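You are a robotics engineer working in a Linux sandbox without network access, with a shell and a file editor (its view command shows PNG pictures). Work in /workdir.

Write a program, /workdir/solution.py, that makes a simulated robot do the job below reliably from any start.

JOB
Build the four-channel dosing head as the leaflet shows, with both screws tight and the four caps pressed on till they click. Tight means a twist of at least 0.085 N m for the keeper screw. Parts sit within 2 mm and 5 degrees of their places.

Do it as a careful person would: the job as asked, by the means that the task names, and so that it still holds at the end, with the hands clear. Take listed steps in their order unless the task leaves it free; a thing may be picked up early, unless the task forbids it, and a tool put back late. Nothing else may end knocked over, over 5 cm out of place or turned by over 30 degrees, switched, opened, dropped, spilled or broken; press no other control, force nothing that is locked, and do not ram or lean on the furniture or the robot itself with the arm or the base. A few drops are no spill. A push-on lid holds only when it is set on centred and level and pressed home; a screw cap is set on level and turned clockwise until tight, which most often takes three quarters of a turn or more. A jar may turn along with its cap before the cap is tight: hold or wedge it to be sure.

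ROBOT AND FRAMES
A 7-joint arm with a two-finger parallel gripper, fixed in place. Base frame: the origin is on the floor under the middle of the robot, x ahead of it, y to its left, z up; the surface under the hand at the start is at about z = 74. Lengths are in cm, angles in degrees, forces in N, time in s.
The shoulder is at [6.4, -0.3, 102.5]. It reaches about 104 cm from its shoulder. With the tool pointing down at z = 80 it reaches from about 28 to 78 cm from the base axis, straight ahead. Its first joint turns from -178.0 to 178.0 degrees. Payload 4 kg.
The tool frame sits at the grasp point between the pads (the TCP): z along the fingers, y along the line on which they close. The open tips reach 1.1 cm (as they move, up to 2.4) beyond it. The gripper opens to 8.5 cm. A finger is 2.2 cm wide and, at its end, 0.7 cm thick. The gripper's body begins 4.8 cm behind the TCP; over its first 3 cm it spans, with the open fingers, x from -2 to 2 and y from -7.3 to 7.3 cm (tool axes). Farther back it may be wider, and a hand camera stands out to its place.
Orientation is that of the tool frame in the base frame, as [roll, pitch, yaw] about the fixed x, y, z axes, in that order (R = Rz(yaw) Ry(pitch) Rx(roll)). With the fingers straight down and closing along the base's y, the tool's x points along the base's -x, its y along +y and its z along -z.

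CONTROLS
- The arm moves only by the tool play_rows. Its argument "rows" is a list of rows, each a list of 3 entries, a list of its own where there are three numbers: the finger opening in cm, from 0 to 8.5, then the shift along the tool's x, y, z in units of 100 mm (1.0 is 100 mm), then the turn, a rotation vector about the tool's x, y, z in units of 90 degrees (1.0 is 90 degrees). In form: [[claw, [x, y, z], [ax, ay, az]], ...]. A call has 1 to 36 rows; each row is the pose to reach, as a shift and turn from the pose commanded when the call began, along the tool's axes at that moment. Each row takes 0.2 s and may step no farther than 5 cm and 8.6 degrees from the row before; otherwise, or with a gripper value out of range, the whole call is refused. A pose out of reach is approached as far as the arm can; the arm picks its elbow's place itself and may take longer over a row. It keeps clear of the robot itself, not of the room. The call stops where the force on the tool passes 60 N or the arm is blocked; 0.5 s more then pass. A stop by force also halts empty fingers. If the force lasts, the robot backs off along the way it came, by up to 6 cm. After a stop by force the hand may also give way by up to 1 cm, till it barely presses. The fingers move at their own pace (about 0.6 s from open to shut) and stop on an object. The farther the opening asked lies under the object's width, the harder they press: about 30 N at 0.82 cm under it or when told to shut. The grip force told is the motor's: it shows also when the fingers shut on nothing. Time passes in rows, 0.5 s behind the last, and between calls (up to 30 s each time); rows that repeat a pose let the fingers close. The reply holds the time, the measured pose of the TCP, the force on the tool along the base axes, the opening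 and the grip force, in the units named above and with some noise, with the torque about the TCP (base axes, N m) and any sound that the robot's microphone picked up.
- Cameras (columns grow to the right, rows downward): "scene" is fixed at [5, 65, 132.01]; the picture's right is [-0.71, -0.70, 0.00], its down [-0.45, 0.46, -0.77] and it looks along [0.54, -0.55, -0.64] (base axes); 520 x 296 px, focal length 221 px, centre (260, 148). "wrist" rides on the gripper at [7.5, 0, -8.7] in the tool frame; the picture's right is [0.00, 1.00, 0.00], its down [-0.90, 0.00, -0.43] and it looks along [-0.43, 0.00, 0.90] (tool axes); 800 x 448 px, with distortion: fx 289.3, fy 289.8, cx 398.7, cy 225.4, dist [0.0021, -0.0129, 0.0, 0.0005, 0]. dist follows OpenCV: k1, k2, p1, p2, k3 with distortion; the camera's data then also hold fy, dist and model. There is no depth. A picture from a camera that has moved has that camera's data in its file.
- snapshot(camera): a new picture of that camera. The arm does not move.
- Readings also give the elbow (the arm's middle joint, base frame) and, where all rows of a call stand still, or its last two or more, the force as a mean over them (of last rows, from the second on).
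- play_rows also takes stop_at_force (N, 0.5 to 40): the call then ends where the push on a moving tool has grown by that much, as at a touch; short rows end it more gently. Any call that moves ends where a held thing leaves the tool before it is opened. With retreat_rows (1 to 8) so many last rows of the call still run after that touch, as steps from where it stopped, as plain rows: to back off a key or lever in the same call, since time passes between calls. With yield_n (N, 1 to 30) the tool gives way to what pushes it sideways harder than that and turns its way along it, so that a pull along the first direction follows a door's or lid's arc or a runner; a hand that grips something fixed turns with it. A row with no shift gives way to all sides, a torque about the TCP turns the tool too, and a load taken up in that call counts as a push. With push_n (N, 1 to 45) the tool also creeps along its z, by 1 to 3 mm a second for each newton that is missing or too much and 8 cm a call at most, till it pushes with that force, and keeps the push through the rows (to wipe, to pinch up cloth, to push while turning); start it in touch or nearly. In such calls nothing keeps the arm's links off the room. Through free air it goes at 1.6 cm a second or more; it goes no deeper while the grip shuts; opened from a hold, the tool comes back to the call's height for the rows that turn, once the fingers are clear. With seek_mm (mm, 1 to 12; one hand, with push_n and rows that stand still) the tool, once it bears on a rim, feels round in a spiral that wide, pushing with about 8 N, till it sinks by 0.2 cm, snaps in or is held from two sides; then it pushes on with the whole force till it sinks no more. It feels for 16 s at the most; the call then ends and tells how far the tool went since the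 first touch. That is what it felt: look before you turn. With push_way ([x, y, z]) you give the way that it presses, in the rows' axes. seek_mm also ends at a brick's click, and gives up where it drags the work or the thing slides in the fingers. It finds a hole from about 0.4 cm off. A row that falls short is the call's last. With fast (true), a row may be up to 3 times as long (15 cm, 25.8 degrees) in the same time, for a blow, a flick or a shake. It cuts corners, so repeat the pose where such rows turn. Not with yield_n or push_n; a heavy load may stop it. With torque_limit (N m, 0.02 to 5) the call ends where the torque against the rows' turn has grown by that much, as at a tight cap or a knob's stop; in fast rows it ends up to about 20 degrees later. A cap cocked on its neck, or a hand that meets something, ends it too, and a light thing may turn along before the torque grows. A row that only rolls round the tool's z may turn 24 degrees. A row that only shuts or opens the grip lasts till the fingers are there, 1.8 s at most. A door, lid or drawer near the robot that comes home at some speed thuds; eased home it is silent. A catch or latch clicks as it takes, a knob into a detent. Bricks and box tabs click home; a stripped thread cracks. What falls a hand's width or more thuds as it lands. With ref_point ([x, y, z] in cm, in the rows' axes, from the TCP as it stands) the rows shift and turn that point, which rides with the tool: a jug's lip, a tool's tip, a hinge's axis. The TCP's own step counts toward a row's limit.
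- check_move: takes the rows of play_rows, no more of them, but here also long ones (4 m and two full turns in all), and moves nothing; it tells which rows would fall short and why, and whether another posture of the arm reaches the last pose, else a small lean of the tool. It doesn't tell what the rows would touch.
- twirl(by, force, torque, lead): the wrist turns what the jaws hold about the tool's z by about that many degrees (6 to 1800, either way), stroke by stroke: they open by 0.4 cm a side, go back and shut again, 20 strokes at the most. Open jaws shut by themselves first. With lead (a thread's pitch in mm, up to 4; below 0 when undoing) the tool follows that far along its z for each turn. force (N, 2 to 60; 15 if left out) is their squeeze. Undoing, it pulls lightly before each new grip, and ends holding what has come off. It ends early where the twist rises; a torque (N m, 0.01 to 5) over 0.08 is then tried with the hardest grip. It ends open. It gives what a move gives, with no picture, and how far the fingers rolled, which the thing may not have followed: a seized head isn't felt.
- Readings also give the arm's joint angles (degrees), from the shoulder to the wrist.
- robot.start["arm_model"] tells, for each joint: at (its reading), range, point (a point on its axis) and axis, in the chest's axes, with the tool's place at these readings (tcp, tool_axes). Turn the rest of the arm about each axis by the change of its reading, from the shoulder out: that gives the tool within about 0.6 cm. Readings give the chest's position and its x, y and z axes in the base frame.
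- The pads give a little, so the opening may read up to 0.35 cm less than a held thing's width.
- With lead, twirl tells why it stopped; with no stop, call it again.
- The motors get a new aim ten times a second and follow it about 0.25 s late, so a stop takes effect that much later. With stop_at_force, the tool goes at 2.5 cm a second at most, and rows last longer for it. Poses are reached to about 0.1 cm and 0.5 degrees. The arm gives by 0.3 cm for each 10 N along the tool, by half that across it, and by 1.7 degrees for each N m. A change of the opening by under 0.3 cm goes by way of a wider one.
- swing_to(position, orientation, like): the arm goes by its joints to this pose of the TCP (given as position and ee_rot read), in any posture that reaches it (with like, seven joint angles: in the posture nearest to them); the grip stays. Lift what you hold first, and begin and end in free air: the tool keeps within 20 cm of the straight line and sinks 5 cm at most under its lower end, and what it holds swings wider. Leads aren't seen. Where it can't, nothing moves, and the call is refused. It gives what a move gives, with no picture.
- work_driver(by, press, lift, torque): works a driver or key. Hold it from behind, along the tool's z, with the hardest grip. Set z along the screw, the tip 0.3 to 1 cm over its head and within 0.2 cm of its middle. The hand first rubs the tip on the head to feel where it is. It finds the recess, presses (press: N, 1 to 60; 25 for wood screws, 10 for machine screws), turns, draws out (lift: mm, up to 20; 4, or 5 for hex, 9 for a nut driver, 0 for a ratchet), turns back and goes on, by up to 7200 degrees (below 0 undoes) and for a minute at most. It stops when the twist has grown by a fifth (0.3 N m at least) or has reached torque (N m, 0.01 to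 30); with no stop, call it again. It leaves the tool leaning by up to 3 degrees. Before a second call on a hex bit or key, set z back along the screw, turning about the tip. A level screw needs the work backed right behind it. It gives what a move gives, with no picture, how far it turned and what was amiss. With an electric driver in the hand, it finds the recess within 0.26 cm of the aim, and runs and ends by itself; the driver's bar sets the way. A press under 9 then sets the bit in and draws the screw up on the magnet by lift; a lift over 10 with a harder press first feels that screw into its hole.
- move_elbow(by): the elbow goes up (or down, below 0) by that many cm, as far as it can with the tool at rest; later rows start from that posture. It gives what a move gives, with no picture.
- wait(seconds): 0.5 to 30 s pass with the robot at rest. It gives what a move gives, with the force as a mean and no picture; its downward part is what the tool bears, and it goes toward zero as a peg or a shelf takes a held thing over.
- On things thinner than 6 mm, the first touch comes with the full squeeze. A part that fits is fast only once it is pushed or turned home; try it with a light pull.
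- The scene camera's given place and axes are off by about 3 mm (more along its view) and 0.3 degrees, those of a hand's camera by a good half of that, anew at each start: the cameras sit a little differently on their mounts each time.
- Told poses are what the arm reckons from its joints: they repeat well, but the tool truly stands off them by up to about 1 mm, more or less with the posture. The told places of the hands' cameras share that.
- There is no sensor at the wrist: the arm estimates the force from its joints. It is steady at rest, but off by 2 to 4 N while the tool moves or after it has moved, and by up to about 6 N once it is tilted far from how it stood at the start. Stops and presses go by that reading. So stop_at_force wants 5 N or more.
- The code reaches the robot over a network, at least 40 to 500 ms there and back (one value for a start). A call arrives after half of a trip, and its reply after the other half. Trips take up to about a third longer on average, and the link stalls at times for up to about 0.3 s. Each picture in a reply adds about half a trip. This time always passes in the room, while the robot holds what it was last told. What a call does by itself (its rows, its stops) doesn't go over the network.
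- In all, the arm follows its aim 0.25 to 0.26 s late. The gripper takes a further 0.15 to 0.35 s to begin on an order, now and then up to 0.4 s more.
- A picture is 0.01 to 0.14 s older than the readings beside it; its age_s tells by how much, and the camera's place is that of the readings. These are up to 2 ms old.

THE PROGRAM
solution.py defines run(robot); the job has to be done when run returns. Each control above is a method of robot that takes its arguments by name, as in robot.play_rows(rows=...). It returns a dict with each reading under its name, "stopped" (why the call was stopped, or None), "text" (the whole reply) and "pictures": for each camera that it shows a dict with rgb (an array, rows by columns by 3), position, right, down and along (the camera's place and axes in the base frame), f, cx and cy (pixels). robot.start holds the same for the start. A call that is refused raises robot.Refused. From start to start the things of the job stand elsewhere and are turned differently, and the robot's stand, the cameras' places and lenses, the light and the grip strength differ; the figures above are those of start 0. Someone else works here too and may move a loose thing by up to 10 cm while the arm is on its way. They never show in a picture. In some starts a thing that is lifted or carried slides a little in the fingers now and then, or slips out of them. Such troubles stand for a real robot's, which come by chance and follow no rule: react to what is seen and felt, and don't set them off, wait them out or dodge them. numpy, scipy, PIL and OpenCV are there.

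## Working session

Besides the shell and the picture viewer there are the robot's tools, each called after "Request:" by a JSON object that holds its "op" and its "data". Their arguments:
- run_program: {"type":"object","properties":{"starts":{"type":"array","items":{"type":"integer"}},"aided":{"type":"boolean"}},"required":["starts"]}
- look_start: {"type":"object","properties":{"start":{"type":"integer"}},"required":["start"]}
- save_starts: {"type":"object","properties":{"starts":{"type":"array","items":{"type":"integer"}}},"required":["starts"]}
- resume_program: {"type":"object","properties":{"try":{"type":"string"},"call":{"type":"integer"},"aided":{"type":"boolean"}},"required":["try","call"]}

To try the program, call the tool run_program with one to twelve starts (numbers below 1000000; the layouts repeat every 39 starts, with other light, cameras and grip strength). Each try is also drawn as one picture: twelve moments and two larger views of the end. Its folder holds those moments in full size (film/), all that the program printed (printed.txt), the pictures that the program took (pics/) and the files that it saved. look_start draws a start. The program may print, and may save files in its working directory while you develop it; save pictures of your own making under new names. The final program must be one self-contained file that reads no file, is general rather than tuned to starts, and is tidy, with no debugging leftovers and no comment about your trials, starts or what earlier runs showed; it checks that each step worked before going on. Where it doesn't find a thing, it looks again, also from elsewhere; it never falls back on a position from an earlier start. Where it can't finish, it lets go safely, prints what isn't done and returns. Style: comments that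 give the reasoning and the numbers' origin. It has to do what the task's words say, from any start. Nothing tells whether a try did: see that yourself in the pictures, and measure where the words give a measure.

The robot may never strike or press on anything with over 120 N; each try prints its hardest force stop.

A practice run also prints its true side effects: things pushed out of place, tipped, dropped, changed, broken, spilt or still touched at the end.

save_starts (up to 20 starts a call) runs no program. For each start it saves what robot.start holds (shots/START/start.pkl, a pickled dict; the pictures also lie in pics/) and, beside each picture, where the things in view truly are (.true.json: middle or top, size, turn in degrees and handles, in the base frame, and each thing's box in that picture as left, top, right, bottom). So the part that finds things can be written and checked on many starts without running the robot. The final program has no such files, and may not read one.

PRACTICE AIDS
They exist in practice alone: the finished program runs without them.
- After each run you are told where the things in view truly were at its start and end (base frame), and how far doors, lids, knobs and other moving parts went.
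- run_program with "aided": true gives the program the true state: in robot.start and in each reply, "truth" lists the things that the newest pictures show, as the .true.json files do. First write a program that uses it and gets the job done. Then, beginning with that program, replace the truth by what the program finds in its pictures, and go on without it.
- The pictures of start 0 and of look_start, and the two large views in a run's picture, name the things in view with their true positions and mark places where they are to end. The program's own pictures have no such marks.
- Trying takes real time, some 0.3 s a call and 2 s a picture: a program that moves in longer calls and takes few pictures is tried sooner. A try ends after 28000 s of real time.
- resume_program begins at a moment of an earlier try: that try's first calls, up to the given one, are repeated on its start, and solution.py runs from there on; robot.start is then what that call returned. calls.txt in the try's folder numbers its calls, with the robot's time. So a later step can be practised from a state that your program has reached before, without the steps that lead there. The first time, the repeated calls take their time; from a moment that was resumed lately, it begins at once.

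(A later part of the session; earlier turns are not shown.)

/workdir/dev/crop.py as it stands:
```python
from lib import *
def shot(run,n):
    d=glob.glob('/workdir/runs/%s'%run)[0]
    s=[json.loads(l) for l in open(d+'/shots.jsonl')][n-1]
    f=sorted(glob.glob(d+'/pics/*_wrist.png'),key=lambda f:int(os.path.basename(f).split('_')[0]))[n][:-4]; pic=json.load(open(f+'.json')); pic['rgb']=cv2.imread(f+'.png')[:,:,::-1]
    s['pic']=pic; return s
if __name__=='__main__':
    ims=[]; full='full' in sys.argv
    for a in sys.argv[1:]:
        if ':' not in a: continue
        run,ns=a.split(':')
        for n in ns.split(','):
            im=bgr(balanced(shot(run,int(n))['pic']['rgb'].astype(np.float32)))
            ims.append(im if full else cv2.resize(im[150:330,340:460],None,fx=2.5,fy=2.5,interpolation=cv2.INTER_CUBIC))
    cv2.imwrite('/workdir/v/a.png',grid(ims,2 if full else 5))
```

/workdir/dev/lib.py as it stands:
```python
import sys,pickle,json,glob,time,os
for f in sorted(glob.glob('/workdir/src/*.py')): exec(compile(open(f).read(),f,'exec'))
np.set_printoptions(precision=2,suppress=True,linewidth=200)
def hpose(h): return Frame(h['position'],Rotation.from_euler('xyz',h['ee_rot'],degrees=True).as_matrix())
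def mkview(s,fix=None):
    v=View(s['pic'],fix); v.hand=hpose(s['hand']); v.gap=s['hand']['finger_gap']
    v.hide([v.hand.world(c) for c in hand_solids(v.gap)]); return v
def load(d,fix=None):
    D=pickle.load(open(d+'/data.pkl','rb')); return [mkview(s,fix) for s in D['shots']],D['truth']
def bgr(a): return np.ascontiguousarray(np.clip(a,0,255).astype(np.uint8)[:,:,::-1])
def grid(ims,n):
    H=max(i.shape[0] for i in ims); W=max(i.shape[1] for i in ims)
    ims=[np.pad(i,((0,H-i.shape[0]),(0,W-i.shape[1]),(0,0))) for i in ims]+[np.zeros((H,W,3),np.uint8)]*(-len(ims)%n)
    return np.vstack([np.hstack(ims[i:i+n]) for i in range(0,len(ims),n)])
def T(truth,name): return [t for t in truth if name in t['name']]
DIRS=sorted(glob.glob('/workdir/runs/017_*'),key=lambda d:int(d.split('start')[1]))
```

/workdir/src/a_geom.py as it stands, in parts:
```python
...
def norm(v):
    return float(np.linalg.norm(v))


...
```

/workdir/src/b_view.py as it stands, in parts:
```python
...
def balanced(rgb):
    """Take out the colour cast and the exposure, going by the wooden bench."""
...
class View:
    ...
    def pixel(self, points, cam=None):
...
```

View /workdir/v/a.png

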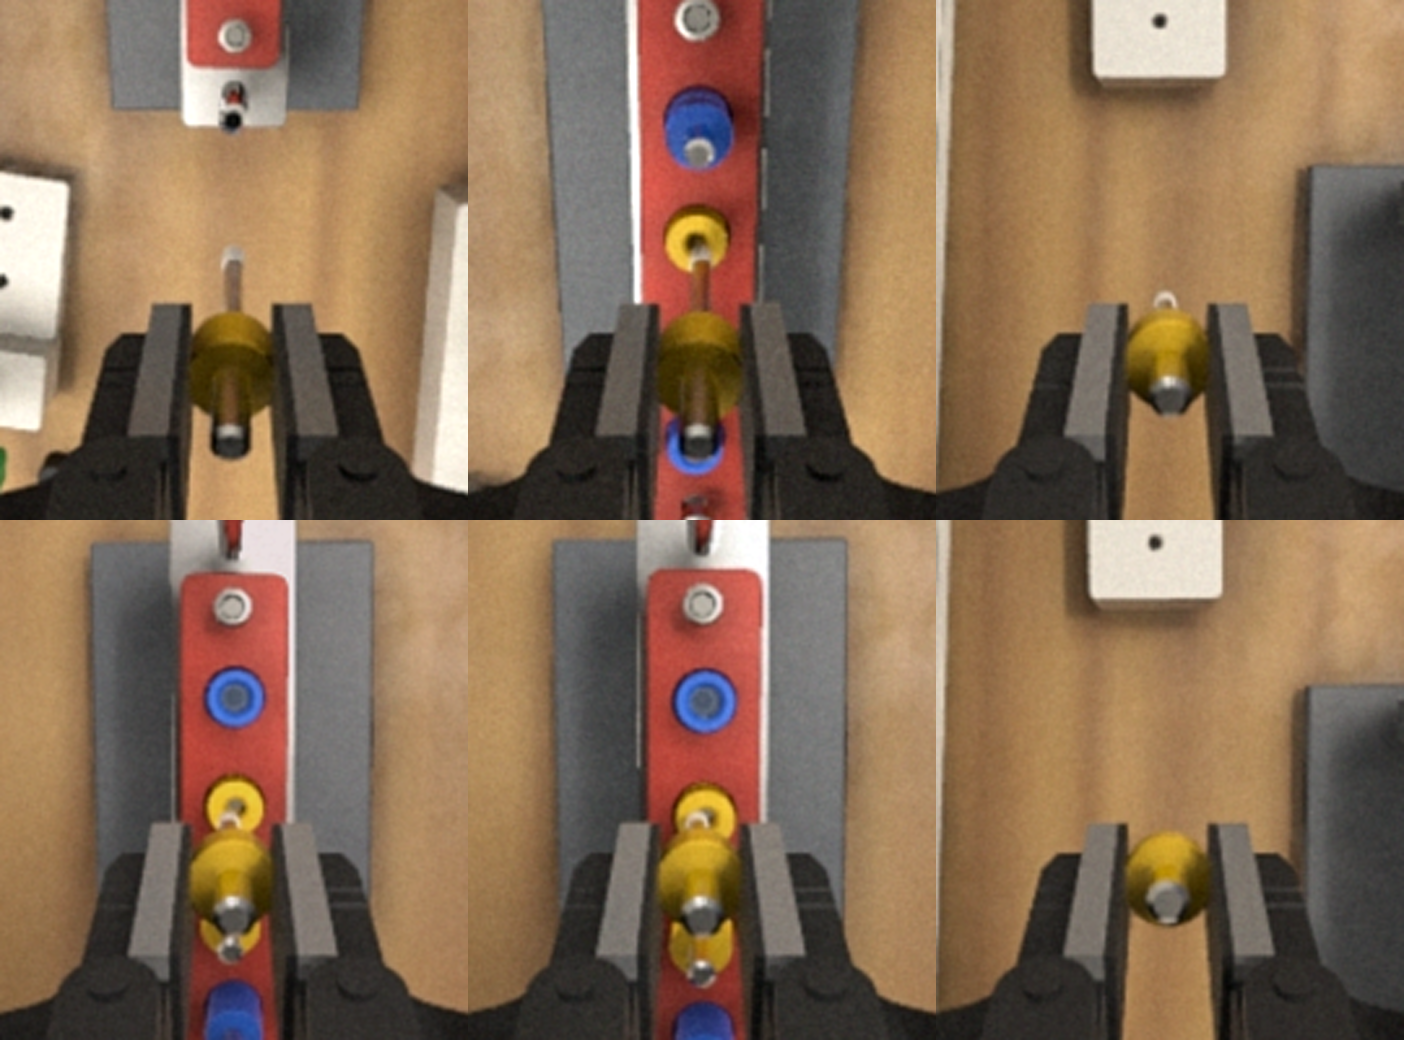

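```bash
cd /workdir; for s in 3 9 11 14 17 20 23; do echo "=== $s"; grep -v "stops so far" runs/019_start$s/log.txt | grep -n -B7 -A3 "SLIPPED" | cut -c1-200 | grep -v "ee_rot\|ft_force\|torque\|joint\|elbow\|chest" | head -16; grep " ALL" runs/019_start$s/log.txt | cut -c1-400; done
```

```text
=== 3
=== 9
218- 599 c314 p116 both 0.71 [35.07 36.16 76.17] [ -5.6   2.1 -31.7]
219- 599 c314 p116      TRUE-est [ 0.11 -0.07  0.03] top 76.2 tilt 0 vs 5.9 
220- 601 c315 p116 land [[-0.0, -0.01, -0.03]] [ 0.4 -0.2 -0.1]
221- 605 c317 p116 gripped 2.43 [-0.07 -0.    1.53] [0.0, -1.7, 2.5]
222- 605 c318 p117      TRUE-est [0.06 0.01 0.01] top 76.2 tilt 0 vs 5.9 
223- 606 c320 p118      TRUE-est [0.06 0.01 0.06] top 78.2 tilt 0 vs 5.9 
224- 610 c321 p118    > play_rows heard: thud
225: 610 c321 p118 SLIPPED time: 610.5
226-position: [52.5, 20.19, 94.07]
 635 c337 p126      ALL {((52.8, 19.8, 74.5), (74.0, 75.0), -40.0, 0)}
=== 11
58- 199 c100 p39  both 0.95 [44.28 48.63 82.26] [0. 0. 0.]
59- 199 c100 p39       TRUE-est [ 0.13 -0.05 -0.08] top 82.1 tilt 0 vs 0.0 
60- 204 c102 p39  land [[-0.02, 0.1, -0.01], [-0.04, -0.04, 0.01]] [ 0.2 -0.1 -0.1]
61- 207 c104 p39  gripped 1.48 [-0.05  0.02  1.18] [-0.1, 0.3, 1.0]
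62- 207 c105 p40       TRUE-est [ 0.11 -0.05 -0.08] top 82.1 tilt 0 vs 0.5 
63- 210 c107 p41       TRUE-est [ 0.15 -0.1  -0.04] top 90.8 tilt 0 vs 0.5 
64- 214 c108 p41     > play_rows heard: thud / stopped in row 17: the held thing left the tool; the commanded pose is now the measured one
65: 216 c109 p41  SLIPPED time: 216.3
66-position: [57.17, 22.3, 100.18]
 240 c125 p49       ALL {((41.7, 33.9, 81.0), (77.2, 84.9), -151.0, 0), ((54.7, 35.2, 74.8), (73.4, 76.2), -15.0, 87)}
=== 14
268- 693 c376 p136 both 0.86 [ 32.63 -20.84  75.47] [0. 0. 0.]
269- 693 c376 p136      TRUE-est [0.08 0.16 0.01] top 75.5 tilt 0 vs 0.0 
270- 695 c377 p136 land [[0.05, -0.02, 0.03]] [-0.2 -0.1 -0.1]
271- 698 c379 p136 gripped 1.59 [0.04 0.   1.33] [-0.3, -1.1, 0.0]
272- 698 c380 p137      TRUE-est [0.08 0.02 0.11] top 75.5 tilt 0 vs 0.5 
273- 700 c382 p138      TRUE-est [0.04 0.08 0.08] top 78.1 tilt 0 vs 0.5 
274- 704 c383 p138    > play_rows heard: thud / stopped in row 17: the held thing left the tool; the commanded pose is now the measured one
275: 706 c384 p138 SLIPPED time: 706.1
276-position: [43.87, -17.18, 94.29]
 729 c400 p146      ALL {((48.4, -3.5, 87.9), (87.1, 88.6), -90.0, 0), ((39.8, -19.2, 74.7), (74.0, 75.5), 168.0, 0), ((48.4, -6.4, 87.9), (87.1, 88.6), -138.0, 0), ((48.5, -0.5, 87.9), (87.1, 88.6), -179.0, 0)}
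=== 17
81- 270 c127 p47  both 0.98 [19.49 37.99 74.8 ] [-0.1 -0.8 11.4]
82- 270 c127 p47       TRUE-est [-0.09  0.03 -0.2 ] top 74.6 tilt 0 vs 0.8 
83- 272 c128 p47  land [[0.02, -0.01, -0.02]] [0.1 0.1 0. ]
84- 276 c130 p47  gripped 3.0 [-0.03  0.04  1.84] [-0.3, 1.4, -0.7]
85- 276 c131 p48       TRUE-est [-0.08 -0.02 -0.21] top 74.6 tilt 0 vs 0.8 
86- 277 c133 p49       TRUE-est [-0.08  0.   -0.28] top 76.1 tilt 0 vs 0.8 
87- 280 c134 p49     > play_rows heard: thud / stopped in row 9: the held thing left the tool; the commanded pose is now the measured one
88: 281 c135 p49  SLIPPED time: 281.9
89-position: [19.9, 38.4, 94.14]
 306 c151 p57       ALL {((18.9, 40.9, 74.3), (74.0, 74.6), 11.0, 180)}
=== 20
186- 535 c263 p97  land [[-0.0, -0.02, 0.03]] [ 0.4  0.1 -0.1]
187- 539 c265 p97  gripped 1.49 [0.1  0.11 1.4 ] [-0.3, 0.1, 0.2]
188- 539 c266 p98       TRUE-est [-0.1  -0.01 -0.01] top 82.8 tilt 2 vs 0.0 
189- 541 c268 p99       TRUE-est [-0.03 -0.02  0.  ] top 90.2 tilt 1 vs 0.0 
190- 545 c270 p100 held 0.65 [-0.12  0.03  0.  ] [ 0. -0. -0.] gap 1.49
191- 545 c270 p100      TRUE-est [-0.05 -0.13  0.06] top 99.9 tilt 2 vs 0.2 
192- 548 c271 p100    > play_rows heard: thud / stopped in row 8: the held thing left the tool; the commanded pose is now the measured one
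193: 550 c272 p100 SLIPPED time: 550.2
194-position: [49.29, 23.84, 99.11]
 577 c288 p108      ALL {((53.4, 23.6, 76.0), (73.9, 78.1), -95.0, 75), ((48.6, 26.6, 83.8), (79.6, 88.0), 114.0, 0)}
=== 23
```

```bash
cd /workdir; for s in 9 20 23; do echo "=== $s"; grep -v "stops so far" runs/019_start$s/log.txt | grep -A22 "== mount keeper" | cut -c1-200; done; ls runs/019_start11; tail -5 runs/019_start11/calls.txt | cut -c1-300
```

```text
=== 9
 252 c124 p45  == mount keeper plate 0
 252 c124 p45  grip (0, 0, 0.0) 1.26
 260 c126 p46  above 0.88 [20.52 58.75 76.08] [ 0.5 -2.1 83.5]
 262 c128 p47  both 0.89 [20.52 58.74 76.05] [ 1.5 -0.7 83.6]
 262 c128 p47       TRUE-est [-0.04 -0.09 -0.25] top 75.8 tilt 0 vs 1.5 
 264 c129 p47  land [[0.02, 0.04, 0.03]] [0.  0.1 0.4]
 268 c131 p47  gripped 0.0 [ 0.01 -0.02  1.8 ] [0.4, -1.0, 4.6]
 295 c149 p55  grip (0, 0, 0.0) 0.54
 307 c151 p56  above 0.84 [24.11 58.31 75.55] [17.7 20.  83.8]
 309 c153 p57  both 0.82 [24.12 58.31 75.66] [18.8 20.1 83.6]
 309 c153 p57       TRUE-est [-0.11 -0.02 -0.19] top 76.4 tilt 25 vs 25.1 
 311 c154 p57  land [[0.01, -0.04, -0.01]] [-0.  -0.1  0.1]
 314 c156 p57  gripped 3.0 [-0.01 -0.03  1.8 ] [1.7, -1.0, 3.2]
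 314 c157 p58       TRUE-est [-0.1   0.02 -0.19] top 76.4 tilt 25 vs 25.1 
 316 c159 p59       TRUE-est [-0.13  0.08 -0.19] top 78.0 tilt 25 vs 25.1 
 322 c161 p60  held 0.86 [-0.21  0.07  0.  ] [ 0. -0.  0.] gap 3.0
 322 c161 p60       TRUE-est [-0.06  0.   -0.22] top 91.9 tilt 1 vs 0.1 
 325 c163 p61  stand 0.75 [-0.    0.02  0.  ] 0.01
 329 c165 p61  land [[-0.08, -0.01, -0.06], [-0.03, 0.03, -0.02]] [-0.  -0.1 -0.1]
 329 c166 p62       TRUE-est [-0.04  0.03 -0.18] top 85.8 tilt 1 vs 0.1 
 335 c168 p62  down 0.19 True
 338 c171 p63  seated 0.84 [-0.    0.09  0.09]
 338 c171 p63       TRUE-est [-0.   -0.04 -0.09] top 84.1 tilt 0 vs 0.0 
=== 20
 260 c122 p45  == mount keeper plate 0
 260 c122 p45  grip (0, 0, 0.0) 0.47
 266 c124 p46  above 0.96 [44.3  48.26 75.58] [-10.   -3.6 -25.3]
 269 c126 p47  both 0.87 [44.28 48.22 75.6 ] [ -6.8  -4.7 -25.1]
 269 c126 p47       TRUE-est [-0.05 -0.12 -0.2 ] top 76.1 tilt 7 vs 8.2 
 271 c127 p47  land [[0.05, -0.01, -0.08]] [ 0.3  0.2 -0. ]
 275 c129 p47  gripped 0.0 [0.04 0.01 1.82] [-0.2, 1.4, 2.4]
 304 c147 p55  grip (0, 0, -1.5) 1.65
 316 c149 p56  above 0.96 [45.61 50.93 75.22] [ -2.   -3.8 -22.6]
 318 c151 p57  both 0.9 [45.6  50.91 75.14] [ -1.   -3.5 -22.7]
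 318 c151 p57       TRUE-est [-0.11 -0.05 -0.14] top 75.4 tilt 3 vs 3.6 
 321 c152 p57  land [[0.03, -0.04, -0.04]] [0.1 0.1 0.1]
 324 c154 p57  gripped 3.0 [1.51 0.03 1.81] [-2.1, -0.1, -0.8]
 324 c155 p58       TRUE-est [-0.05  0.05 -0.19] top 75.4 tilt 3 vs 3.6 
 326 c157 p59       TRUE-est [-0.13  0.02 -0.25] top 77.0 tilt 3 vs 3.6 
 331 c159 p60  held 0.77 [-0.1  0.1  0. ] [ 0.  0. -0.] gap 3.0
 331 c159 p60       TRUE-est [ 0.01 -0.05 -0.26] top 92.0 tilt 2 vs 0.3 
 334 c161 p61  stand 0.0 [0. 0. 0.] 0.0
 336 c162 p61  land [[-0.02, -0.02, -0.13]] [ 0.   0.1 -0.2]
 336 c163 p62       TRUE-est [-0.06 -0.07 -0.27] top 86.1 tilt 2 vs 0.1 
 339 c164 p62  down 1.49 True
 357 c165 p62     > play_rows the tool went since the first touch: [-0.17, -0.15, -0.05]
 357 c165 p62  seek 0.14
=== 23
 262 c125 p49  == mount keeper plate 0
 262 c125 p49  grip (180, 0, 0.0) 0.79
 269 c127 p50  above 0.77 [43.95 32.59 75.35] [ 23.6 -17.8 -75.9]
 271 c129 p51  both 0.73 [43.95 32.55 75.28] [ 23.6 -17.8 -75.7]
 271 c129 p51       TRUE-est [ 0.09 -0.14 -0.11] top 75.9 tilt 27 vs 27.4 
 274 c130 p51  land [[-0.02, -0.03, 0.06]] [ 0.1  0.  -0.1]
 277 c132 p51  gripped 0.0 [-0.04 -0.15  2.06] [0.0, -0.6, -1.9]
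 306 c150 p59  grip (180, 0, 1.5) 1.41
 318 c152 p60  above 0.99 [42.81 32.22 74.79] [  0.5   1.5 -84.9]
 320 c154 p61  both 0.97 [42.8  32.23 74.7 ] [  0.2   0.8 -84.9]
 320 c154 p61       TRUE-est [ 0.07 -0.01 -0.1 ] top 74.6 tilt 0 vs 0.7 
 323 c155 p61  land [[0.02, -0.01, 0.03]] [ 0.2  0.  -0.1]
 326 c157 p61  gripped 2.99 [1.51 0.01 1.83] [0.4, -1.1, -0.7]
 326 c158 p62       TRUE-est [ 0.06 -0.02 -0.11] top 74.6 tilt 0 vs 0.8 
 327 c160 p63       TRUE-est [ 0.07  0.04 -0.14] top 76.3 tilt 0 vs 0.7 
 335 c162 p64  held 0.69 [0.02 0.15 0.  ] [ 0. -0.  0.] gap 2.99
 335 c162 p64       TRUE-est [-0.   -0.01 -0.08] top 92.1 tilt 1 vs 0.2 
 338 c164 p65  stand 0.0 [0. 0. 0.] 0.0
 343 c166 p65  land [[-0.02, -0.06, 0.0], [-0.03, -0.02, 0.02]] [-0.2 -0.2 -0.1]
 343 c167 p66       TRUE-est [ 0.02 -0.04 -0.05] top 85.9 tilt 1 vs 0.2 
 349 c169 p66  down 0.03 True
 352 c172 p67  seated 0.96 [-0.01 -0.07 -0.  ]
 352 c172 p67       TRUE-est [ 0.01  0.16 -0.02] top 84.1 tilt 0 vs 0.0 
calls.txt
film
film.png
log.txt
pics
printed.txt
shots.jsonl
solution.py
153 286.2 s snapshot
154 289.3 s play_rows
155 289.4 s snapshot
156 292.0 s play_rows
157 292.1 s snapshot
```

```bash
cd /workdir; cat > dev/slides.py <<'E'
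import json,sys,glob,numpy as np
from scipy.spatial.transform import Rotation
np.set_printoptions(precision=2,suppress=True,linewidth=200)
for d in sys.argv[1:]:
    S=[json.loads(l) for l in open(d+'/shots.jsonl')]
    prev=None
    for s in S:
        h=s['hand']; 
        if not .3<h['finger_gap']<3.1 or not s['truth']: prev=None; continue
        R=Rotation.from_euler('xyz',h['ee_rot'],degrees=True).as_matrix(); p=np.array(h['position'])
        ts=[t for t in s['truth'] if not any(k in t['name'] for k in('holder','stand','leaflet','rest'))]
        if not ts: continue
        t=min(ts,key=lambda t:np.linalg.norm(np.array(t['centre'])-(p+R[:,2]*(3 if h['finger_gap']>1.52 or h['finger_gap']<1.2 else 4))))
        l=(np.array(t['centre'])-p)@R
        if prev and prev[0]==t['name'] and abs(prev[3]-h['finger_gap'])<.1 and abs(l[1])<.6 and abs(prev[1][1])<.6 and .22<np.linalg.norm(l-prev[1])<2:
            print(d[-11:],s['n'],t['name'],prev[1],'->',l,'d',l-prev[1],'tilt',prev[2],t['tilt'],'toolz',R[:,2].round(2))
        prev=(t['name'],l,t['tilt'],h['finger_gap'])
E
python dev/slides.py runs/018_* runs/019_*; python - <<'E'
import json
s=[json.loads(l) for l in open('/workdir/runs/019_start11/shots.jsonl')]
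print(s[45]['truth'])
E
```

```text
/018_start1 43 wide syringe barrel [-1.17  0.06  4.95] -> [-0.95  0.08  4.99] d [0.22 0.02 0.04] tilt 2 1 toolz [ 0.24 -0.24 -0.94]
019_start11 34 narrow syringe barrel [0.13 0.11 5.12] -> [-0.06 -0.02  5.1 ] d [-0.19 -0.13 -0.02] tilt 0 0 toolz [-0.01 -0.   -1.  ]
019_start14 83 narrow plunger [ 0.15 -0.02  3.37] -> [ 0.06 -0.02  3.61] d [-0.09  0.    0.24] tilt 0 0 toolz [ 0.01 -0.   -1.  ]
/019_start3 117 drive bar [0.03 0.02 1.98] -> [0.01 0.   2.39] d [-0.02 -0.01  0.41] tilt 0 1 toolz [-0.01  0.   -1.  ]
/019_start5 96 narrow plunger [-0.61  0.04  3.58] -> [-0.48  0.07  3.37] d [ 0.13  0.03 -0.21] tilt 6 3 toolz [ 0.24 -0.24 -0.94]
/019_start9 41 wide syringe barrel [-0.35  0.12  4.99] -> [-0.34 -0.01  5.41] d [ 0.01 -0.13  0.42] tilt 2 1 toolz [ 0.06  0.1  -0.99]
/019_start9 87 wide plunger [-0.32 -0.02  3.72] -> [-0.28  0.06  3.34] d [ 0.04  0.09 -0.37] tilt 1 1 toolz [-0.17  0.17 -0.97]
[{'name': 'wide syringe barrel', 'centre': [41.7, 33.9, 81.0], 'size': [1.9, 1.8, 7.7], 'yaw': -151.0, 'tilt': 0, 'foot_top_z': [77.2, 84.9]}, {'name': 'wide plunger', 'centre': [68.5, 21.2, 78.6], 'size': [1.5, 1.5, 8.4], 'yaw': -45.0, 'tilt': 0, 'foot_top_z': [74.4, 82.8]}, {'name': 'narrow syringe barrel', 'centre': [45.9, 29.7, 81.0], 'size': [1.9, 1.8, 7.7], 'yaw': 29.0, 'tilt': 0, 'foot_top_z': [77.2, 84.9]}, {'name': 'narrow plunger', 'centre': [63.2, 26.6, 78.6], 'size': [1.5, 1.5, 8.4], 'yaw': -45.0, 'tilt': 0, 'foot_top_z': [74.4, 82.8]}, {'name': 'narrow syringe barrel', 'centre': [43.9, 31.8, 81.0], 'size': [1.9, 1.8, 7.7], 'yaw': -151.0, 'tilt': 0, 'foot_top_z': [77.2, 84.9]}, {'name': 'narrow plunger', 'centre': [65.9, 23.9, 78.6], 'size': [1.5, 1.5, 8.4], 'yaw': -45.0, 'tilt': 0, 'foot_top_z': [74.4, 82.8]}, {'name': 'wide syringe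 barrel', 'centre': [54.7, 35.2, 74.8], 'size': [1.9, 1.8, 7.7], 'yaw': -15.0, 'tilt': 87, 'foot_top_z': [73.4, 76.2]}, {'name': 'wide plunger', 'centre': [71.2, 18.5, 78.6], 'size': [1.5, 1.5, 8.4], 'yaw': -45.0, 'tilt': 0, 'foot_top_z': [74.4, 82.8]}, {'name': 'keeper plate', 'centre': [20.7, 47.3, 75.1], 'size': [15.8, 3.0, 0.6], 'yaw': -128.0, 'tilt': 8, 'foot_top_z': [74.0, 76.1]}, {'name': 'drive bar', 'centre': [39.8, 20.0, 75.7], 'size': [20.0, 2.4, 1.0], 'yaw': -37.0, 'tilt': 0, 'foot_top_z': [75.2, 76.2]}, {'name': 'retaining cap', 'centre': [47.6, 6.3, 74.7], 'size': [1.6, 1.6, 1.5], 'yaw': 150.0, 'tilt': 0, 'foot_top_z': [74.0, 75.5]}, {'name': 'retaining cap', 'centre': [53.8, 43.5, 74.7], 'size': [1.6, 1.6, 1.5], 'yaw': 2.0, 'tilt': 0, 'foot_top_z': [74.0, 75.5]}, {'name': 'retaining cap', 'centre': [51.3, 0.6, 74.7], 'size': [1.6, 1.6, 1.5], 'yaw': -120.0, 'tilt': 0, 'foot_top_z': [74.0, 75.5]}, {'name': 'retaining cap', 'centre': [70.5, 11.5, 74.7], 'size': [1.6, 1.6, 1.5], 'yaw': 122.0, 'tilt': 0, 'foot_top_z': [74.0, 75.5]}, {'name': 'keeper screw', 'centre': [71.7, 25.9, 75.0], 'size': [1.0, 1.0, 2.1], 'yaw': 112.0, 'tilt': 0, 'foot_top_z': [74.0, 76.1]}, {'name': 'keeper screw', 'centre': [60.4, 32.1, 75.0], 'size': [1.0, 1.0, 2.1], 'yaw': 14.0, 'tilt': 0, 'foot_top_z': [74.0, 76.1]}]
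```

```bash
cd /workdir; for s in 3 9 11 14 17 20 23; do echo "=== $s"; grep -B3 -A1 "down [0-9]\.[0-9]* True" runs/019_start$s/log.txt | grep -B3 -A1 "down \([1-9]\|0\.[6-9]\)" | grep "TRUE\|down\|went" | cut -c1-130; done
```

```text
=== 3
=== 9
 134 c70  p28       TRUE-est [-0.09 -0.09 -0.01] top 91.2 tilt 1 vs 0.1 
 140 c72  p28  down 4.37 True
 147 c73  p28     > play_rows the tool went since the first touch: [0.02, -0.17, -1.87] / stopped in row 3: it sank and bears agai
 181 c96  p36       TRUE-est [-0.06 -0.02 -0.05] top 91.2 tilt 1 vs 0.2 
 191 c98  p36  down 0.64 True
 209 c99  p36     > play_rows the tool went since the first touch: [0.03, 0.01, -0.03]
 427 c228 p86       TRUE-est [ 0.04  0.02 -0.11] top 93.5 tilt 1 vs 0.2 
 430 c229 p86  down 5.31 True
 447 c230 p86     > play_rows the tool went since the first touch: [-0.28, 0.16, -0.35]
 448 c231 p86  down 4.92 True
 502 c262 p97       TRUE-est [ 0.05 -0.03 -0.09] top 93.5 tilt 1 vs 0.1 
 504 c263 p97  down 5.01 True
 512 c264 p97     > play_rows the tool went since the first touch: [0.13, -0.26, -2.88] / stopped in row 3: it sank and bears agai
 703 c377 p141      TRUE-est [ 0.17  0.06 -0.01] top 89.9 tilt 0 vs 0.1 
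 706 c378 p141 down 0.7 True
 709 c379 p141    > play_rows the tool went since the first touch: [-0.01, 0.03, -0.08] / heard: snap / stopped in row 3: it sank 
 865 c472 p175      TRUE-est [ 0.04  0.02 -0.04] top 89.9 tilt 0 vs 0.1 
 869 c473 p175 down 0.71 True
 871 c474 p175    > play_rows the tool went since the first touch: [0.0, -0.07, -0.08] / heard: snap / stopped in row 3: it sank a
=== 11
=== 14
=== 17
 101 c48  p20       TRUE-est [-0.02  0.   -0.09] top 91.3 tilt 1 vs 0.2 
 108 c50  p20  down 4.35 True
 128 c51  p20     > play_rows the tool went since the first touch: [-0.04, -0.05, 0.0]
 162 c72  p28       TRUE-est [-0.06  0.05 -0.04] top 91.2 tilt 1 vs 0.1 
 168 c74  p28  down 4.39 True
 173 c75  p28     > play_rows the tool went since the first touch: [-0.03, 0.01, -4.36] / stopped in row 3: it sank and bears agai
 619 c323 p120      TRUE-est [ 0.11 -0.04 -0.1 ] top 91.0 tilt 4 vs 0.0 
 622 c324 p120 down 3.45 True
 626 c325 p120    > play_rows the tool went since the first touch: [-0.01, 0.04, -3.25] / stopped in row 3: it sank and bears agai
=== 20
  96 c46  p20       TRUE-est [0.   0.09 0.  ] top 91.2 tilt 1 vs 0.2 
 107 c48  p20  down 1.12 True
 120 c49  p20     > play_rows the tool went since the first touch: [-0.03, 0.01, 0.0] / stopped in row 3: it sank and bears again,
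 195 c91  p36       TRUE-est [-0.13 -0.05 -0.03] top 91.3 tilt 0 vs 0.3 
 201 c93  p36  down 4.38 True
 205 c94  p36     > play_rows the tool went since the first touch: [-0.05, -0.24, -2.56] / stopped in row 3: it sank and bears aga
 243 c115 p44       TRUE-est [-0.03 -0.07  0.05] top 91.3 tilt 0 vs 0.1 
 250 c117 p44  down 4.36 True
 255 c118 p44     > play_rows the tool went since the first touch: [-0.14, -0.17, -4.33] / stopped in row 3: it sank and bears aga
 336 c163 p62       TRUE-est [-0.06 -0.07 -0.27] top 86.1 tilt 2 vs 0.1 
 339 c164 p62  down 1.49 True
 357 c165 p62     > play_rows the tool went since the first touch: [-0.17, -0.15, -0.05]
 393 c187 p70       TRUE-est [-0.07 -0.04 -0.03] top 86.5 tilt 0 vs 0.2 
 396 c188 p70  down 0.87 True
 401 c189 p70     > play_rows the tool went since the first touch: [-0.17, -0.25, -0.79] / stopped in row 3: it sank and bears aga
 513 c252 p94       TRUE-est [-0.03 -0.1  -0.05] top 93.6 tilt 0 vs 0.1 
 516 c253 p94  down 5.17 True
 521 c254 p94     > play_rows the tool went since the first touch: [-0.07, -0.02, -5.15] / stopped in row 3: it sank and bears aga
=== 23
```

```bash
cd /workdir/dev; python - <<'E'
from crop import *
import pickle
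st=pickle.load(open(glob.glob('/workdir/shots/*/start.pkl')[0],'rb'))
print(st['arm_model'])
ims=[]
for r,n in (('019_start5',18),('019_start5',20),('019_start5',26),('019_start5',36)):
    s=shot(r,n)
    im=bgr(balanced(s['pic']['rgb'].astype(np.float32)))
    ims.append(cv2.resize(im[170:310,345:455],None,fx=3,fy=3,interpolation=cv2.INTER_CUBIC))
for r,ns,c in (('019_start11',(42,49),(54.7,35.2,74.8)),('019_start20',(101,105),(53.4,23.6,76))):
  for n in ns:
    s=shot(r,n); v=mkview(s); u,w=np.rint(v.pixel(np.array(c))).astype(int)
    im=np.pad(bgr(v.rgb),((70,70),(55,55),(0,0)))
    ims.append(cv2.resize(im[w:w+140,u:u+110],None,fx=3,fy=3,interpolation=cv2.INTER_CUBIC))
cv2.imwrite('/workdir/v/a.png',grid(ims,4))
E
```

```text
{'at': [-23.19, 16.47, -57.32, 81.47, 13.8, 89.4, 146.83], 'range': [[-175.0, 175.0], [-126.0, 126.0], [-175.0, 175.0], [2.0, 145.0], [-175.0, 175.0], [-117.0, 117.0], [-175.0, 175.0]], 'point': [[6.0, 0.0, -12.84], [5.79, -0.49, 0.0], [11.02, -3.43, 20.17], [16.16, -5.26, 40.5], [33.27, 6.66, 40.46], [42.13, 12.47, 40.37], [42.14, 12.5, 23.62]], 'axis': [[0.0, 0.0, 1.0], [0.3938, 0.9192, 0.0], [-0.2606, 0.1116, -0.959], [-0.5294, 0.8141, 0.2386], [-0.8371, -0.547, 0.0091], [-0.547, 0.8371, 0.0001], [-0.0011, -0.0008, 1.0]], 'slides': [False, False, False, False, False, False, False], 'tcp': [42.16, 12.51, 9.42], 'tool_axes': [[-1.0, 0.0002, -0.0011], [0.0002, 1.0, 0.0008], [0.0011, 0.0008, -1.0]]}
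```

View /workdir/v/a.png

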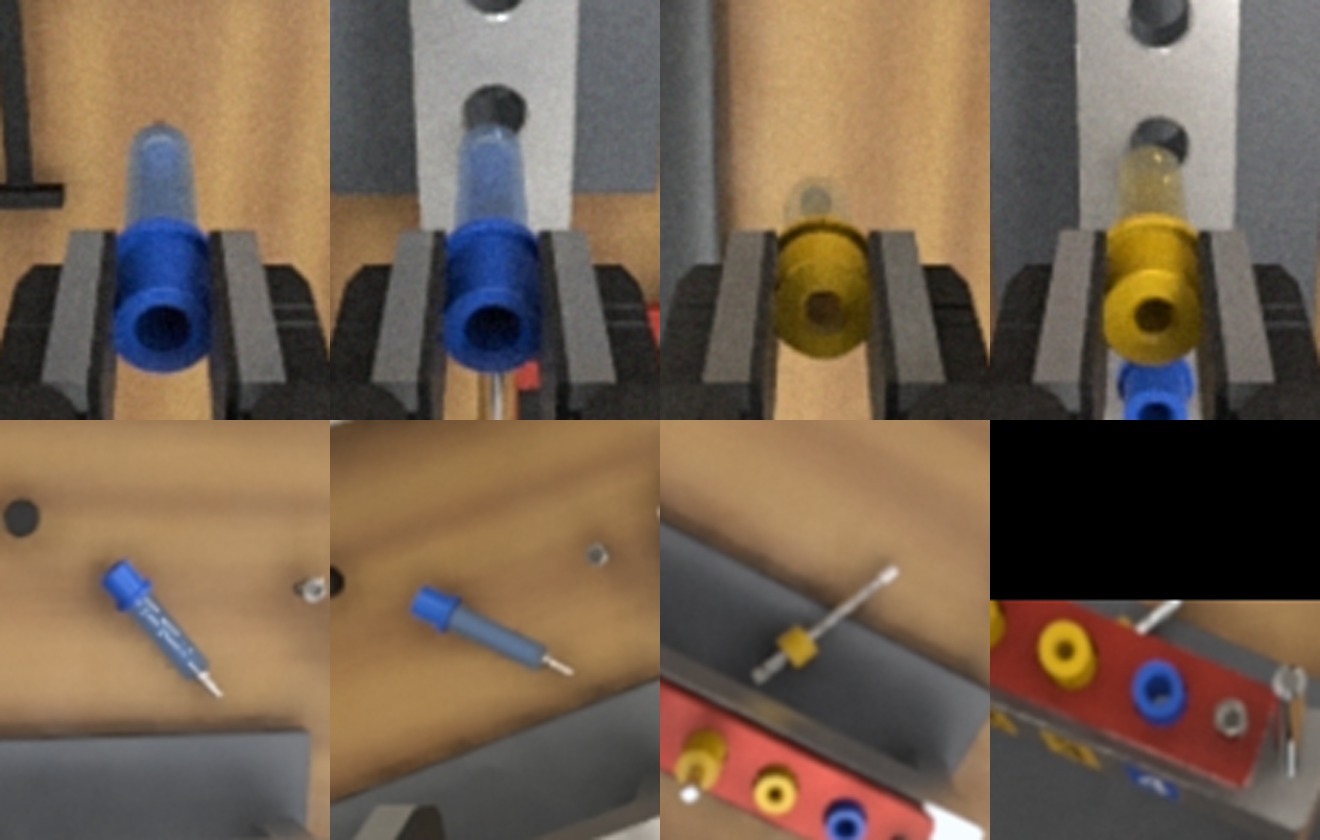

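```bash
cd /workdir; ls -la v | head -40; grep -A40 "== driver" runs/018_start2/log.txt | grep -v "stops so far" | cut -c1-330 | head -36; cat dev/e9.py dev/e10.py | head -90
```

```text
total 5096
drwxr-xr-x 2 agent agent    4096 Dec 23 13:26 .
drwxr-xr-x 9 agent agent    4096 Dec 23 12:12 ..
-rw-r--r-- 1 agent agent 1088143 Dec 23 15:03 a.png
-rw-r--r-- 1 agent agent  477867 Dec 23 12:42 b.png
-rw-r--r-- 1 agent agent 1901010 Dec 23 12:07 c.png
-rw-r--r-- 1 agent agent    4281 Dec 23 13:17 cal.pkl
-rw-r--r-- 1 agent agent    4281 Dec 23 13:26 cal2.pkl
-rw-r--r-- 1 agent agent 1718452 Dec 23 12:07 d.png
 434 c179 p55  == driver
 434 c179 p55  grip (0, 7, 0.0) 14.88
 440 c181 p56  above 0.93 [ 46.27 -22.86  85.04] [0.  0.  1.7]
 443 c183 p57  both 0.89 [ 46.26 -22.85  85.07] [0.  0.  1.7]
 443 c183 p57       TRUE-est [0.14 0.05 0.02] top 85.1 tilt 1 vs 0.0
 450 c186 p57  land [[-0.05, -0.01, 0.03], [0.05, 0.02, 0.03], [-0.0, 0.04, 0.01]] [-0.2 -0.1 -0. ]
 456 c188 p57  gripped 1.81 [0.23 0.01 0.24] [-0.6, 0.7, 1.3]
 460 c191 p58  tip 0.0 [-1.07  0.04 10.95]
 465 c193 p59  stand 0.82 [-0.01 -0.04  0.  ] -0.01
 470 c195 p59  land [[0.01, 0.04, 0.02], [-0.02, 0.02, 0.01]] [ 0.2 -0.  -0.1]
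 533 c196 p59     > work_driver stopped: the bit has found no recess
 533 c196 p59  drive -6.9 the bit has found no recess 0.0 [-6.72  0.63  1.9 ] [-31.8, 58.3, -89.0, 83.6, 55.4, 91.1, 79.4]
 535 c198 p60       TRUE [('keeper screw', [53.5, -6.9, 84.2], [83.1, 85.2], 91.0, 0), ('keeper screw', [53.5, 6.9, 84.1], [83.1, 85.2], 130.0, 0)]
 542 c200 p61  stand 0.87 [-0.04 -0.04  0.  ] -0.25
 545 c201 p61  land [[0.01, -0.03, -0.02]] [ 0.4  0.2 -0.1]
 608 c202 p61     > work_driver stopped: the bit has found no recess
 608 c202 p61  drive 6.9 the bit has found no recess 0.0 [7.32 0.37 1.85] [-36.9, 36.3, -46.3, 83.6, 23.9, 72.3, 103.9]
 610 c204 p62       TRUE [('keeper screw', [53.5, -6.9, 84.1], [83.1, 85.2], -77.0, 0), ('keeper screw', [53.5, 6.9, 84.1], [83.1, 85.2], 130.0, 0)]
 616 c206 p63  stand 0.87 [-0.    0.04  0.  ] 0.14
 624 c209 p63  land [[-0.03, 0.02, -0.01], [0.05, 0.0, 0.04], [0.0, 0.01, -0.03]] [ 0.3 -0.4 -0.3]
 681 c210 p63  drive -6.9 None 686.0 [-6.79  2.02  0.5 ] [27.8, 35.0, 33.3, 81.2, -17.9, 73.1, -174.1]
 697 c211 p63     > work_driver stopped: the bit has slid off the head
 697 c211 p63  drive -6.9 the bit has slid off the head 822.0 [-7.58  2.27 -0.74] [-9.7, 34.1, -32.1, 86.5, 23.4, 63.9, -96.9]
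 699 c213 p64       TRUE [('keeper screw', [53.5, -6.9, 84.1], [83.1, 85.2], -77.0, 0), ('keeper screw', [53.5, 6.9, 84.1], [83.1, 85.2], 89.0, 0)]
 705 c215 p65  tip 0.0 [-1.07  0.04 10.95]
 713 c218 p65  land [[-0.1, 0.04, -0.05], [0.05, 0.06, 0.01], [0.01, -0.05, 0.01]] [ 0.   0.  -0.3]
 720 c219 p65  driver down [-0.03 -0.    0.06]
 724 c222 p66       TRUE [('green hex driver', [46.3, -22.8, 79.7], [74.3, 85.1], 2.0, 2)]
 724 c222 p66  == mount blue plunger -4.5
 724 c222 p66  grip (80, 14, 0.0) 7.2
 729 c224 p67  above 1.0 [ 61.32 -27.2   80.83] [0. 0. 0.]
 732 c226 p68  both 0.86 [ 61.31 -27.21  80.9 ] [0. 0. 0.]
 732 c226 p68       TRUE-est [ 0.09  0.11 -0.1 ] top 82.8 tilt 0 vs 0.0
 740 c229 p68  land [[0.02, 0.04, 0.0], [-0.01, -0.06, 0.0], [-0.06, 0.03, 0.03]] [-0.2  0.1  0. ]
 744 c231 p68  gripped 1.48 [0.28 0.01 1.52] [-0.1, 0.1, -0.6]
 751 c234 p69  held 0.9 [-0.03 -0.    0.17] [ 0.2 -0.4  0. ] gap 1.48
def run(robot):
    h=begin(robot,3)
    for k,(p,t,sx) in enumerate((([65.5,18.6],yellowness,-1.5),([68.5,16.3],yellowness,1.5),([71.5,13.9],blueness,-4.5),([74.5,11.6],blueness,4.5))):
        R=tool_down(-38); p=vec(*p,80.8); h.claw=3
        h.travel(Frame(p+UP*6-R[:,0]*5,R),97); v=wv(h,'pl_look%d'%k,FIX)
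        f,q=fit([v],Frame(p),lambda v,f:[(silhouette(v,f,[drum(.75,-1.2,0)],[drum(.36,0,2.0)]),t)],[.5,.5,0,0,0,0]); print(f.p,q)
        G=Frame(at_height(f.p,82.0),R); h.line(G.shifted(UP*3)); land(h,G,vec(0,0,2),2); h.st('pre'); part=h.pose.inverse()@f
        h.grip(0); h.st('grip'); part.p[1]=0
        h.line(G.shifted(UP*6),1); r=h.snap('pl_heldw%d'%k)
        h.travel(Frame(vec(58,24,97),R),97); v=wv(h,'pl_held%d'%k,FIX)
        rr=.25 if t is yellowness else .37
        g,q=fit([v],h.pose@part,lambda v,f:[(silhouette(v,f,[drum(rr,-6.4,-1.2)],[drum(.8,-1.2,0)]),blue_level)],[0,0,0,1.5,1.5,0],(.3,.15,.1))
        print('tip',part.world([0,0,-6.4]),h.pose.local(g.world([0,0,-6.4])),q)
        goal=Frame(at_height(S.world([sx,0,0]),84.9+6.4+.3),spin(S.yaw+38))@part.inverse()
        h.travel(goal.shifted(UP*1.5),99); land(h,goal,part.world([0,0,-6.4]),3); h.st('over'); tr(h.snap('pl_over%d'%k),'plunger')
        h.line(h.pose.shifted(-UP*1.2),.1,0,stop_at_force=6); h.st('mid')
        if h.reply['stopped']: 
            h.rows([h.pose]*3,push_n=6,seek_mm=3); h.st('seek')
        h.line(Frame(at_height(h.pose.p,86.8),h.pose.R),.25,0,stop_at_force=8); h.st('in')
        h.grip(2.6); h.line(h.pose.shifted(UP*5)); tr(h.snap('pl_done%d'%k),'plunger')
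    h.claw=4.5; p=vec(32.7,21.7,76.2); R=tool_down(-27)
    h.travel(Frame(p+UP*9-R[:,0]*5,R),97); v=wv(h,'bar_look',FIX)
    BAR=holes(CH,.4)+holes([-8.8,8.8],.5)
    f,q=fit([v],Frame(p,spin(-27)),lambda v,f:[(silhouette(v,f,[block(20,2.4,-1,0,.3)]),lambda c:-c[...,0])],[.5,.5,0,0,0,3]); print(f.p,f.yaw,q)
    G=Frame(at_height(f.p,77.6),tool_down(f.yaw)); h.line(G.shifted(UP*3)); land(h,G,vec(0,0,2),2); h.st('pre'); part=h.pose.inverse()@f
    h.grip(0); h.st('grip'); part=Frame([part.p[0],0,part.p[2]],FLIP)
    h.line(G.shifted(UP*6),1); h.snap('bar_held')
    goal=Frame(at_height(S.p,89.6+1+.3),S.R)@part.inverse()
    h.travel(goal.shifted(UP*1.5),97); land(h,goal,part.p,3); h.st('over'); tr(h.snap('bar_over'),'bar')
    h.line(h.pose.shifted(-UP*1.0),.1,0,stop_at_force=6); h.st('mid')
    h.line(Frame(at_height(h.pose.p,88),h.pose.R),.12,0,stop_at_force=8); h.st('in'); tr(h.snap('bar_in'),'bar','plunger')
    h.grip(3.6); h.line(h.pose.shifted(UP*5)); tr(h.snap('bar_done'),'bar','plunger')
    for k,(p,sx) in enumerate((([63.7,28.9],-4.5),([43.4,13.7],-1.5))):
        R=tool_down(-45); p=vec(*p,75.5); h.claw=3
        h.travel(Frame(p+UP*6-R[:,0]*5,R),97); v=wv(h,'cap_look%d'%k,FIX)
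        f,q=fit([v],Frame(p),lambda v,f:[(silhouette(v,f,[drum(.8,-1.5,0)]),dark)],[.5,.5,0,0,0,0]); print(f.p,q)
        G=Frame(at_height(f.p,76.7),R); h.line(G.shifted(UP*3)); land(h,G,vec(0,0,2),2); h.st('pre'); part=h.pose.inverse()@f
        h.grip(0); h.st('grip'); part.p[1]=0
        h.line(G.shifted(UP*6),1); h.snap('cap_held%d'%k)
        goal=Frame(at_height(S.world([sx,0,0]),88.1+1.5+.3),spin(S.yaw+45))@part.inverse()
        h.travel(goal.shifted(UP*1.5),97); land(h,goal,part.p,3); h.st('over'); tr(h.snap('cap_over%d'%k),'cap')
        h.line(h.pose.shifted(-UP*1.8),.08,0,stop_at_force=6); h.st('touch'); tr(h.snap('cap_touch%d'%k),'cap')
        if k==0:
            h.line(h.pose.shifted(-UP*1.8),.08,0,stop_at_force=25); h.st('press'); tr(h.snap('cap_press%d'%k),'cap')
        h.grip(2.6); h.line(h.pose.shifted(UP*3)); tr(h.snap('cap_done%d'%k),'cap')
        if k==1:
            h.grip(0); h.line(h.pose.shifted(-UP*3),.1,0,stop_at_force=6); h.st('ftouch')
            h.line(h.pose.shifted(-UP*1.8),.08,0,stop_at_force=25); h.st('press')
            h.line(h.pose.shifted(UP*3)); tr(h.snap('cap_press%d'%k),'cap')
import pickle
class Spy:
    def __init__(s,robot): s.r=robot; s.start=robot.start; s.Refused=robot.Refused; s.T={}; s.shots=[]; s.last=robot.start
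    def __getattr__(s,n):
        def f(**kw):
            r=getattr(s.r,n)(**kw)
            if n=='snapshot':
                for t in r.get('truth',[]): s.T[(t['name'],tuple(t['centre']))]=t
                s.shots.append(dict(pic=r['pictures'][kw['camera']],hand={k:v for k,v in s.last.items() if k not in ('pictures','truth')}))
            else:
                s.last=r
                if r['stopped'] or 'short' in r['text']: print(n,r['stopped'],r['joint angles'])
            return r
        return f
def run(robot):
    robot=Spy(robot); h=Hand(robot)
    h.line(Frame(at_height(h.pose.p,max(h.pose.p[2],108)),h.pose.R)); found=[]
    for k,b in enumerate((40,-5)):
        g=camera_at(at_height(h.shoulder+58*flat(b),117),b,5)
        if k==0: h.straighten(g); print(h.reply['time'],h.reply['joint angles'])
        else: h.follow(h.arc(h.pose,g)+[g])
        f=find_stand(h.look())
        if f: found.append(f)
    c=max(found,key=lambda f:f[0])[1].p
    b=h.bearing(c)
    for r,pitch,offs in ((64,24,(-36,-12,12,36)),(53,12,(24,0,-24)),(42,5,(-45,0,45))):
        for o in offs:
            g=camera_at(at_height(h.shoulder+r*flat(b+o),115),b+o,pitch); h.follow(h.arc(h.pose,g)+[g]); h.look()
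    for k,dy in enumerate((-135,-45,45,135)):
        g=Frame(at_height(c,94),tool_down(b+dy))
        if k==0: h.follow(h.arc(h.pose,g.shifted(UP*6))); h.line(g)
        else: h.follow(h.arc(h.pose,g)+[g])
        h.look()
    pickle.dump(dict(shots=robot.shots,truth=list(robot.T.values())),open('data.pkl','wb'))
```

```bash
cd /workdir; ls runs/002_start1/pics runs/004_start0/pics | head -30; grep -n "work_driver" dev/*.py | cut -c1-260; for r in runs/01[0-5]_start0; do grep -l -i "work_driver" $r/calls.txt; done; grep -i -h -A3 "work_driver\|turned" runs/01[0-5]_start0/printed.txt | cut -c1-250 | head -40
```

```text
runs/002_start1/pics:
000_scene.json
000_scene.png
000_wrist.json
000_wrist.png

runs/004_start0/pics:
000_scene.json
000_scene.png
000_wrist.json
000_wrist.png
004_wrist.json
004_wrist.png
dev/e7.py:16:            r=h.do('work_driver',by=7200 if k else 720,press=10,lift=5,torque=0.15); h.st('worked'); print([x for x in r.keys() if x not in ('stopped','text','time','position','ee_rot','ft_force','torque','finger_gap','grip_force')] if j+k==0 else
dev/e8.py:18:            r=h.do('work_driver',by=7200,press=10,lift=5,torque=0.15); h.st('worked'); print(r['stopped'],r['joint angles'],h.pose.world(tip))
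runs/013_start0/calls.txt
runs/014_start0/calls.txt
turned t 295.2 [40.13, 35.57, 86.79] [179.8, -0.3, -59.7] F [-1.6, -5.6, 7.5] T [0.18, -0.14, 0.25] gap 0.96 30.3
[('keeper screw', [49.8, 25.9, 84.2], [83.1, 85.2], 35.0, 0), ('keeper screw', [40.0, 35.7, 84.2], [83.1, 85.2], -40.0, 0)]
--
   > turned: 0.0
   > stopped: the bit has found no recess
worked t 386.6 [50.13, 25.66, 96.12] [-178.6, -0.8, 159.9] F [-0.5, -1.2, 1.2] T [0.23, -0.21, 0.19] gap 1.8 29.5
['mean force', 'joint angles', 'elbow', 'chest position', 'chest axes', 'turned', 'truth', 'pictures'] the bit has found no recess [-3.1, 52.6, -74.7, 76.6, 49.4, 87.9, 93.0]
[('keeper screw', [49.8, 25.9, 84.1], [83.1, 85.2], -110.0, 0), ('keeper screw', [40.0, 35.7, 84.2], [83.1, 85.2], -40.0, 0), ('green hex dr', [50.1, 25.6, 90.5], [85.0, 95.9], 160.0, 3), ('head stand', [44.9, 30.8, 81.8], [74.0, 89.6], -45.0, 0)]
   land [[-0.07, 0.05, -0.04], [0.03, -0.02, 0.02]] [0.14 0.28 0.26]
over t 397.7 [40.02, 35.73, 96.68] [179.7, -0.1, 44.7] F [0.2, 1.8, -1.4] T [-0.23, -0.03, 0.31] gap 1.8 29.8
--
   > turned: 381.0
worked t 466.4 [39.86, 35.68, 96.45] [-179.7, 0.0, -146.6] F [-2.2, -0.3, 0.1] T [-0.1, -0.39, 0.16] gap 1.8 29.6
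 None [72.1, 32.4, 42.0, 84.9, -22.0, 71.2, -174.0]
[('keeper screw', [49.8, 25.9, 84.1], [83.1, 85.2], -110.0, 0), ('keeper screw', [40.0, 35.7, 84.0], [82.9, 85.0], 40.0, 0)]
   > turned: 907.0
worked t 515.6 [39.9, 35.7, 96.16] [-179.8, -0.4, -134.8] F [1.4, -1.0, 0.0] T [0.07, 0.12, 0.16] gap 1.8 30.0
 None [56.5, 29.3, 16.0, 84.1, -8.1, 68.1, -174.2]
[('keeper screw', [49.8, 25.9, 84.1], [83.1, 85.2], -110.0, 0), ('keeper screw', [40.0, 35.7, 83.7], [82.7, 84.8], -126.0, 0)]
   > turned: 769.0
   > stopped: the twist has grown
worked t 566.8 [39.99, 35.69, 95.13] [-179.8, -0.2, -17.6] F [0.4, -0.5, 1.1] T [0.04, -0.16, 0.3] gap 1.8 29.8
 the twist has grown [25.5, 33.7, -34.4, 84.5, 20.0, 67.7, -80.6]
--
   > turned: 281.0
worked t 411.7 [49.82, 25.84, 96.17] [179.8, -0.6, -162.2] F [1.2, 0.0, 0.1] T [-0.06, 0.01, 0.38] gap 1.8 29.3
None [53.2, 34.6, 39.5, 80.9, -22.3, 72.9, -174.2] [49.52981274 25.72800818 85.22252229]
[('keeper plate', [44.8, 30.8, 83.8], [83.5, 84.1], -45.0, 0), ('keeper screw', [49.8, 25.9, 84.0], [83.0, 85.1], -78.0, 0), ('keeper screw', [40.0, 35.7, 84.2], [83.1, 85.2], -40.0, 0)]
   > turned: 776.0
worked t 467.1 [49.62, 25.87, 96.15] [-179.9, 0.3, -153.4] F [-2.1, 0.0, -0.7] T [-0.04, -0.31, 0.27] gap 1.8 29.8
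None [43.8, 31.1, 21.6, 81.9, -11.7, 68.9, -174.2] [49.52982166 25.74067754 85.19923918]
[('keeper plate', [44.8, 30.8, 83.8], [83.5, 84.1], -45.0, 0), ('keeper screw', [49.8, 25.9, 83.8], [82.7, 84.8], 134.0, 0), ('keeper screw', [40.0, 35.7, 84.2], [83.1, 85.2], -40.0, 0)]
   > turned: 820.0
   > stopped: the twist has grown
worked t 516.7 [49.8, 25.9, 95.14] [-179.9, 0.4, -71.1] F [0.2, -0.9, 0.7] T [0.08, -0.15, 0.11] gap 1.8 30.1
the twist has grown [15.4, 33.9, -25.0, 81.1, 14.3, 68.0, -113.1] [49.90988274 25.81138977 84.18901406]
--
   > turned: 449.0
worked t 596.0 [40.02, 35.68, 96.08] [-179.9, 0.3, -141.6] F [-1.4, 0.7, 0.4] T [-0.08, -0.31, 0.1] gap 1.8 29.7
None [66.6, 30.8, 32.6, 85.2, -17.0, 68.7, -173.2] [39.95817329 35.53496935 85.12923918]
```

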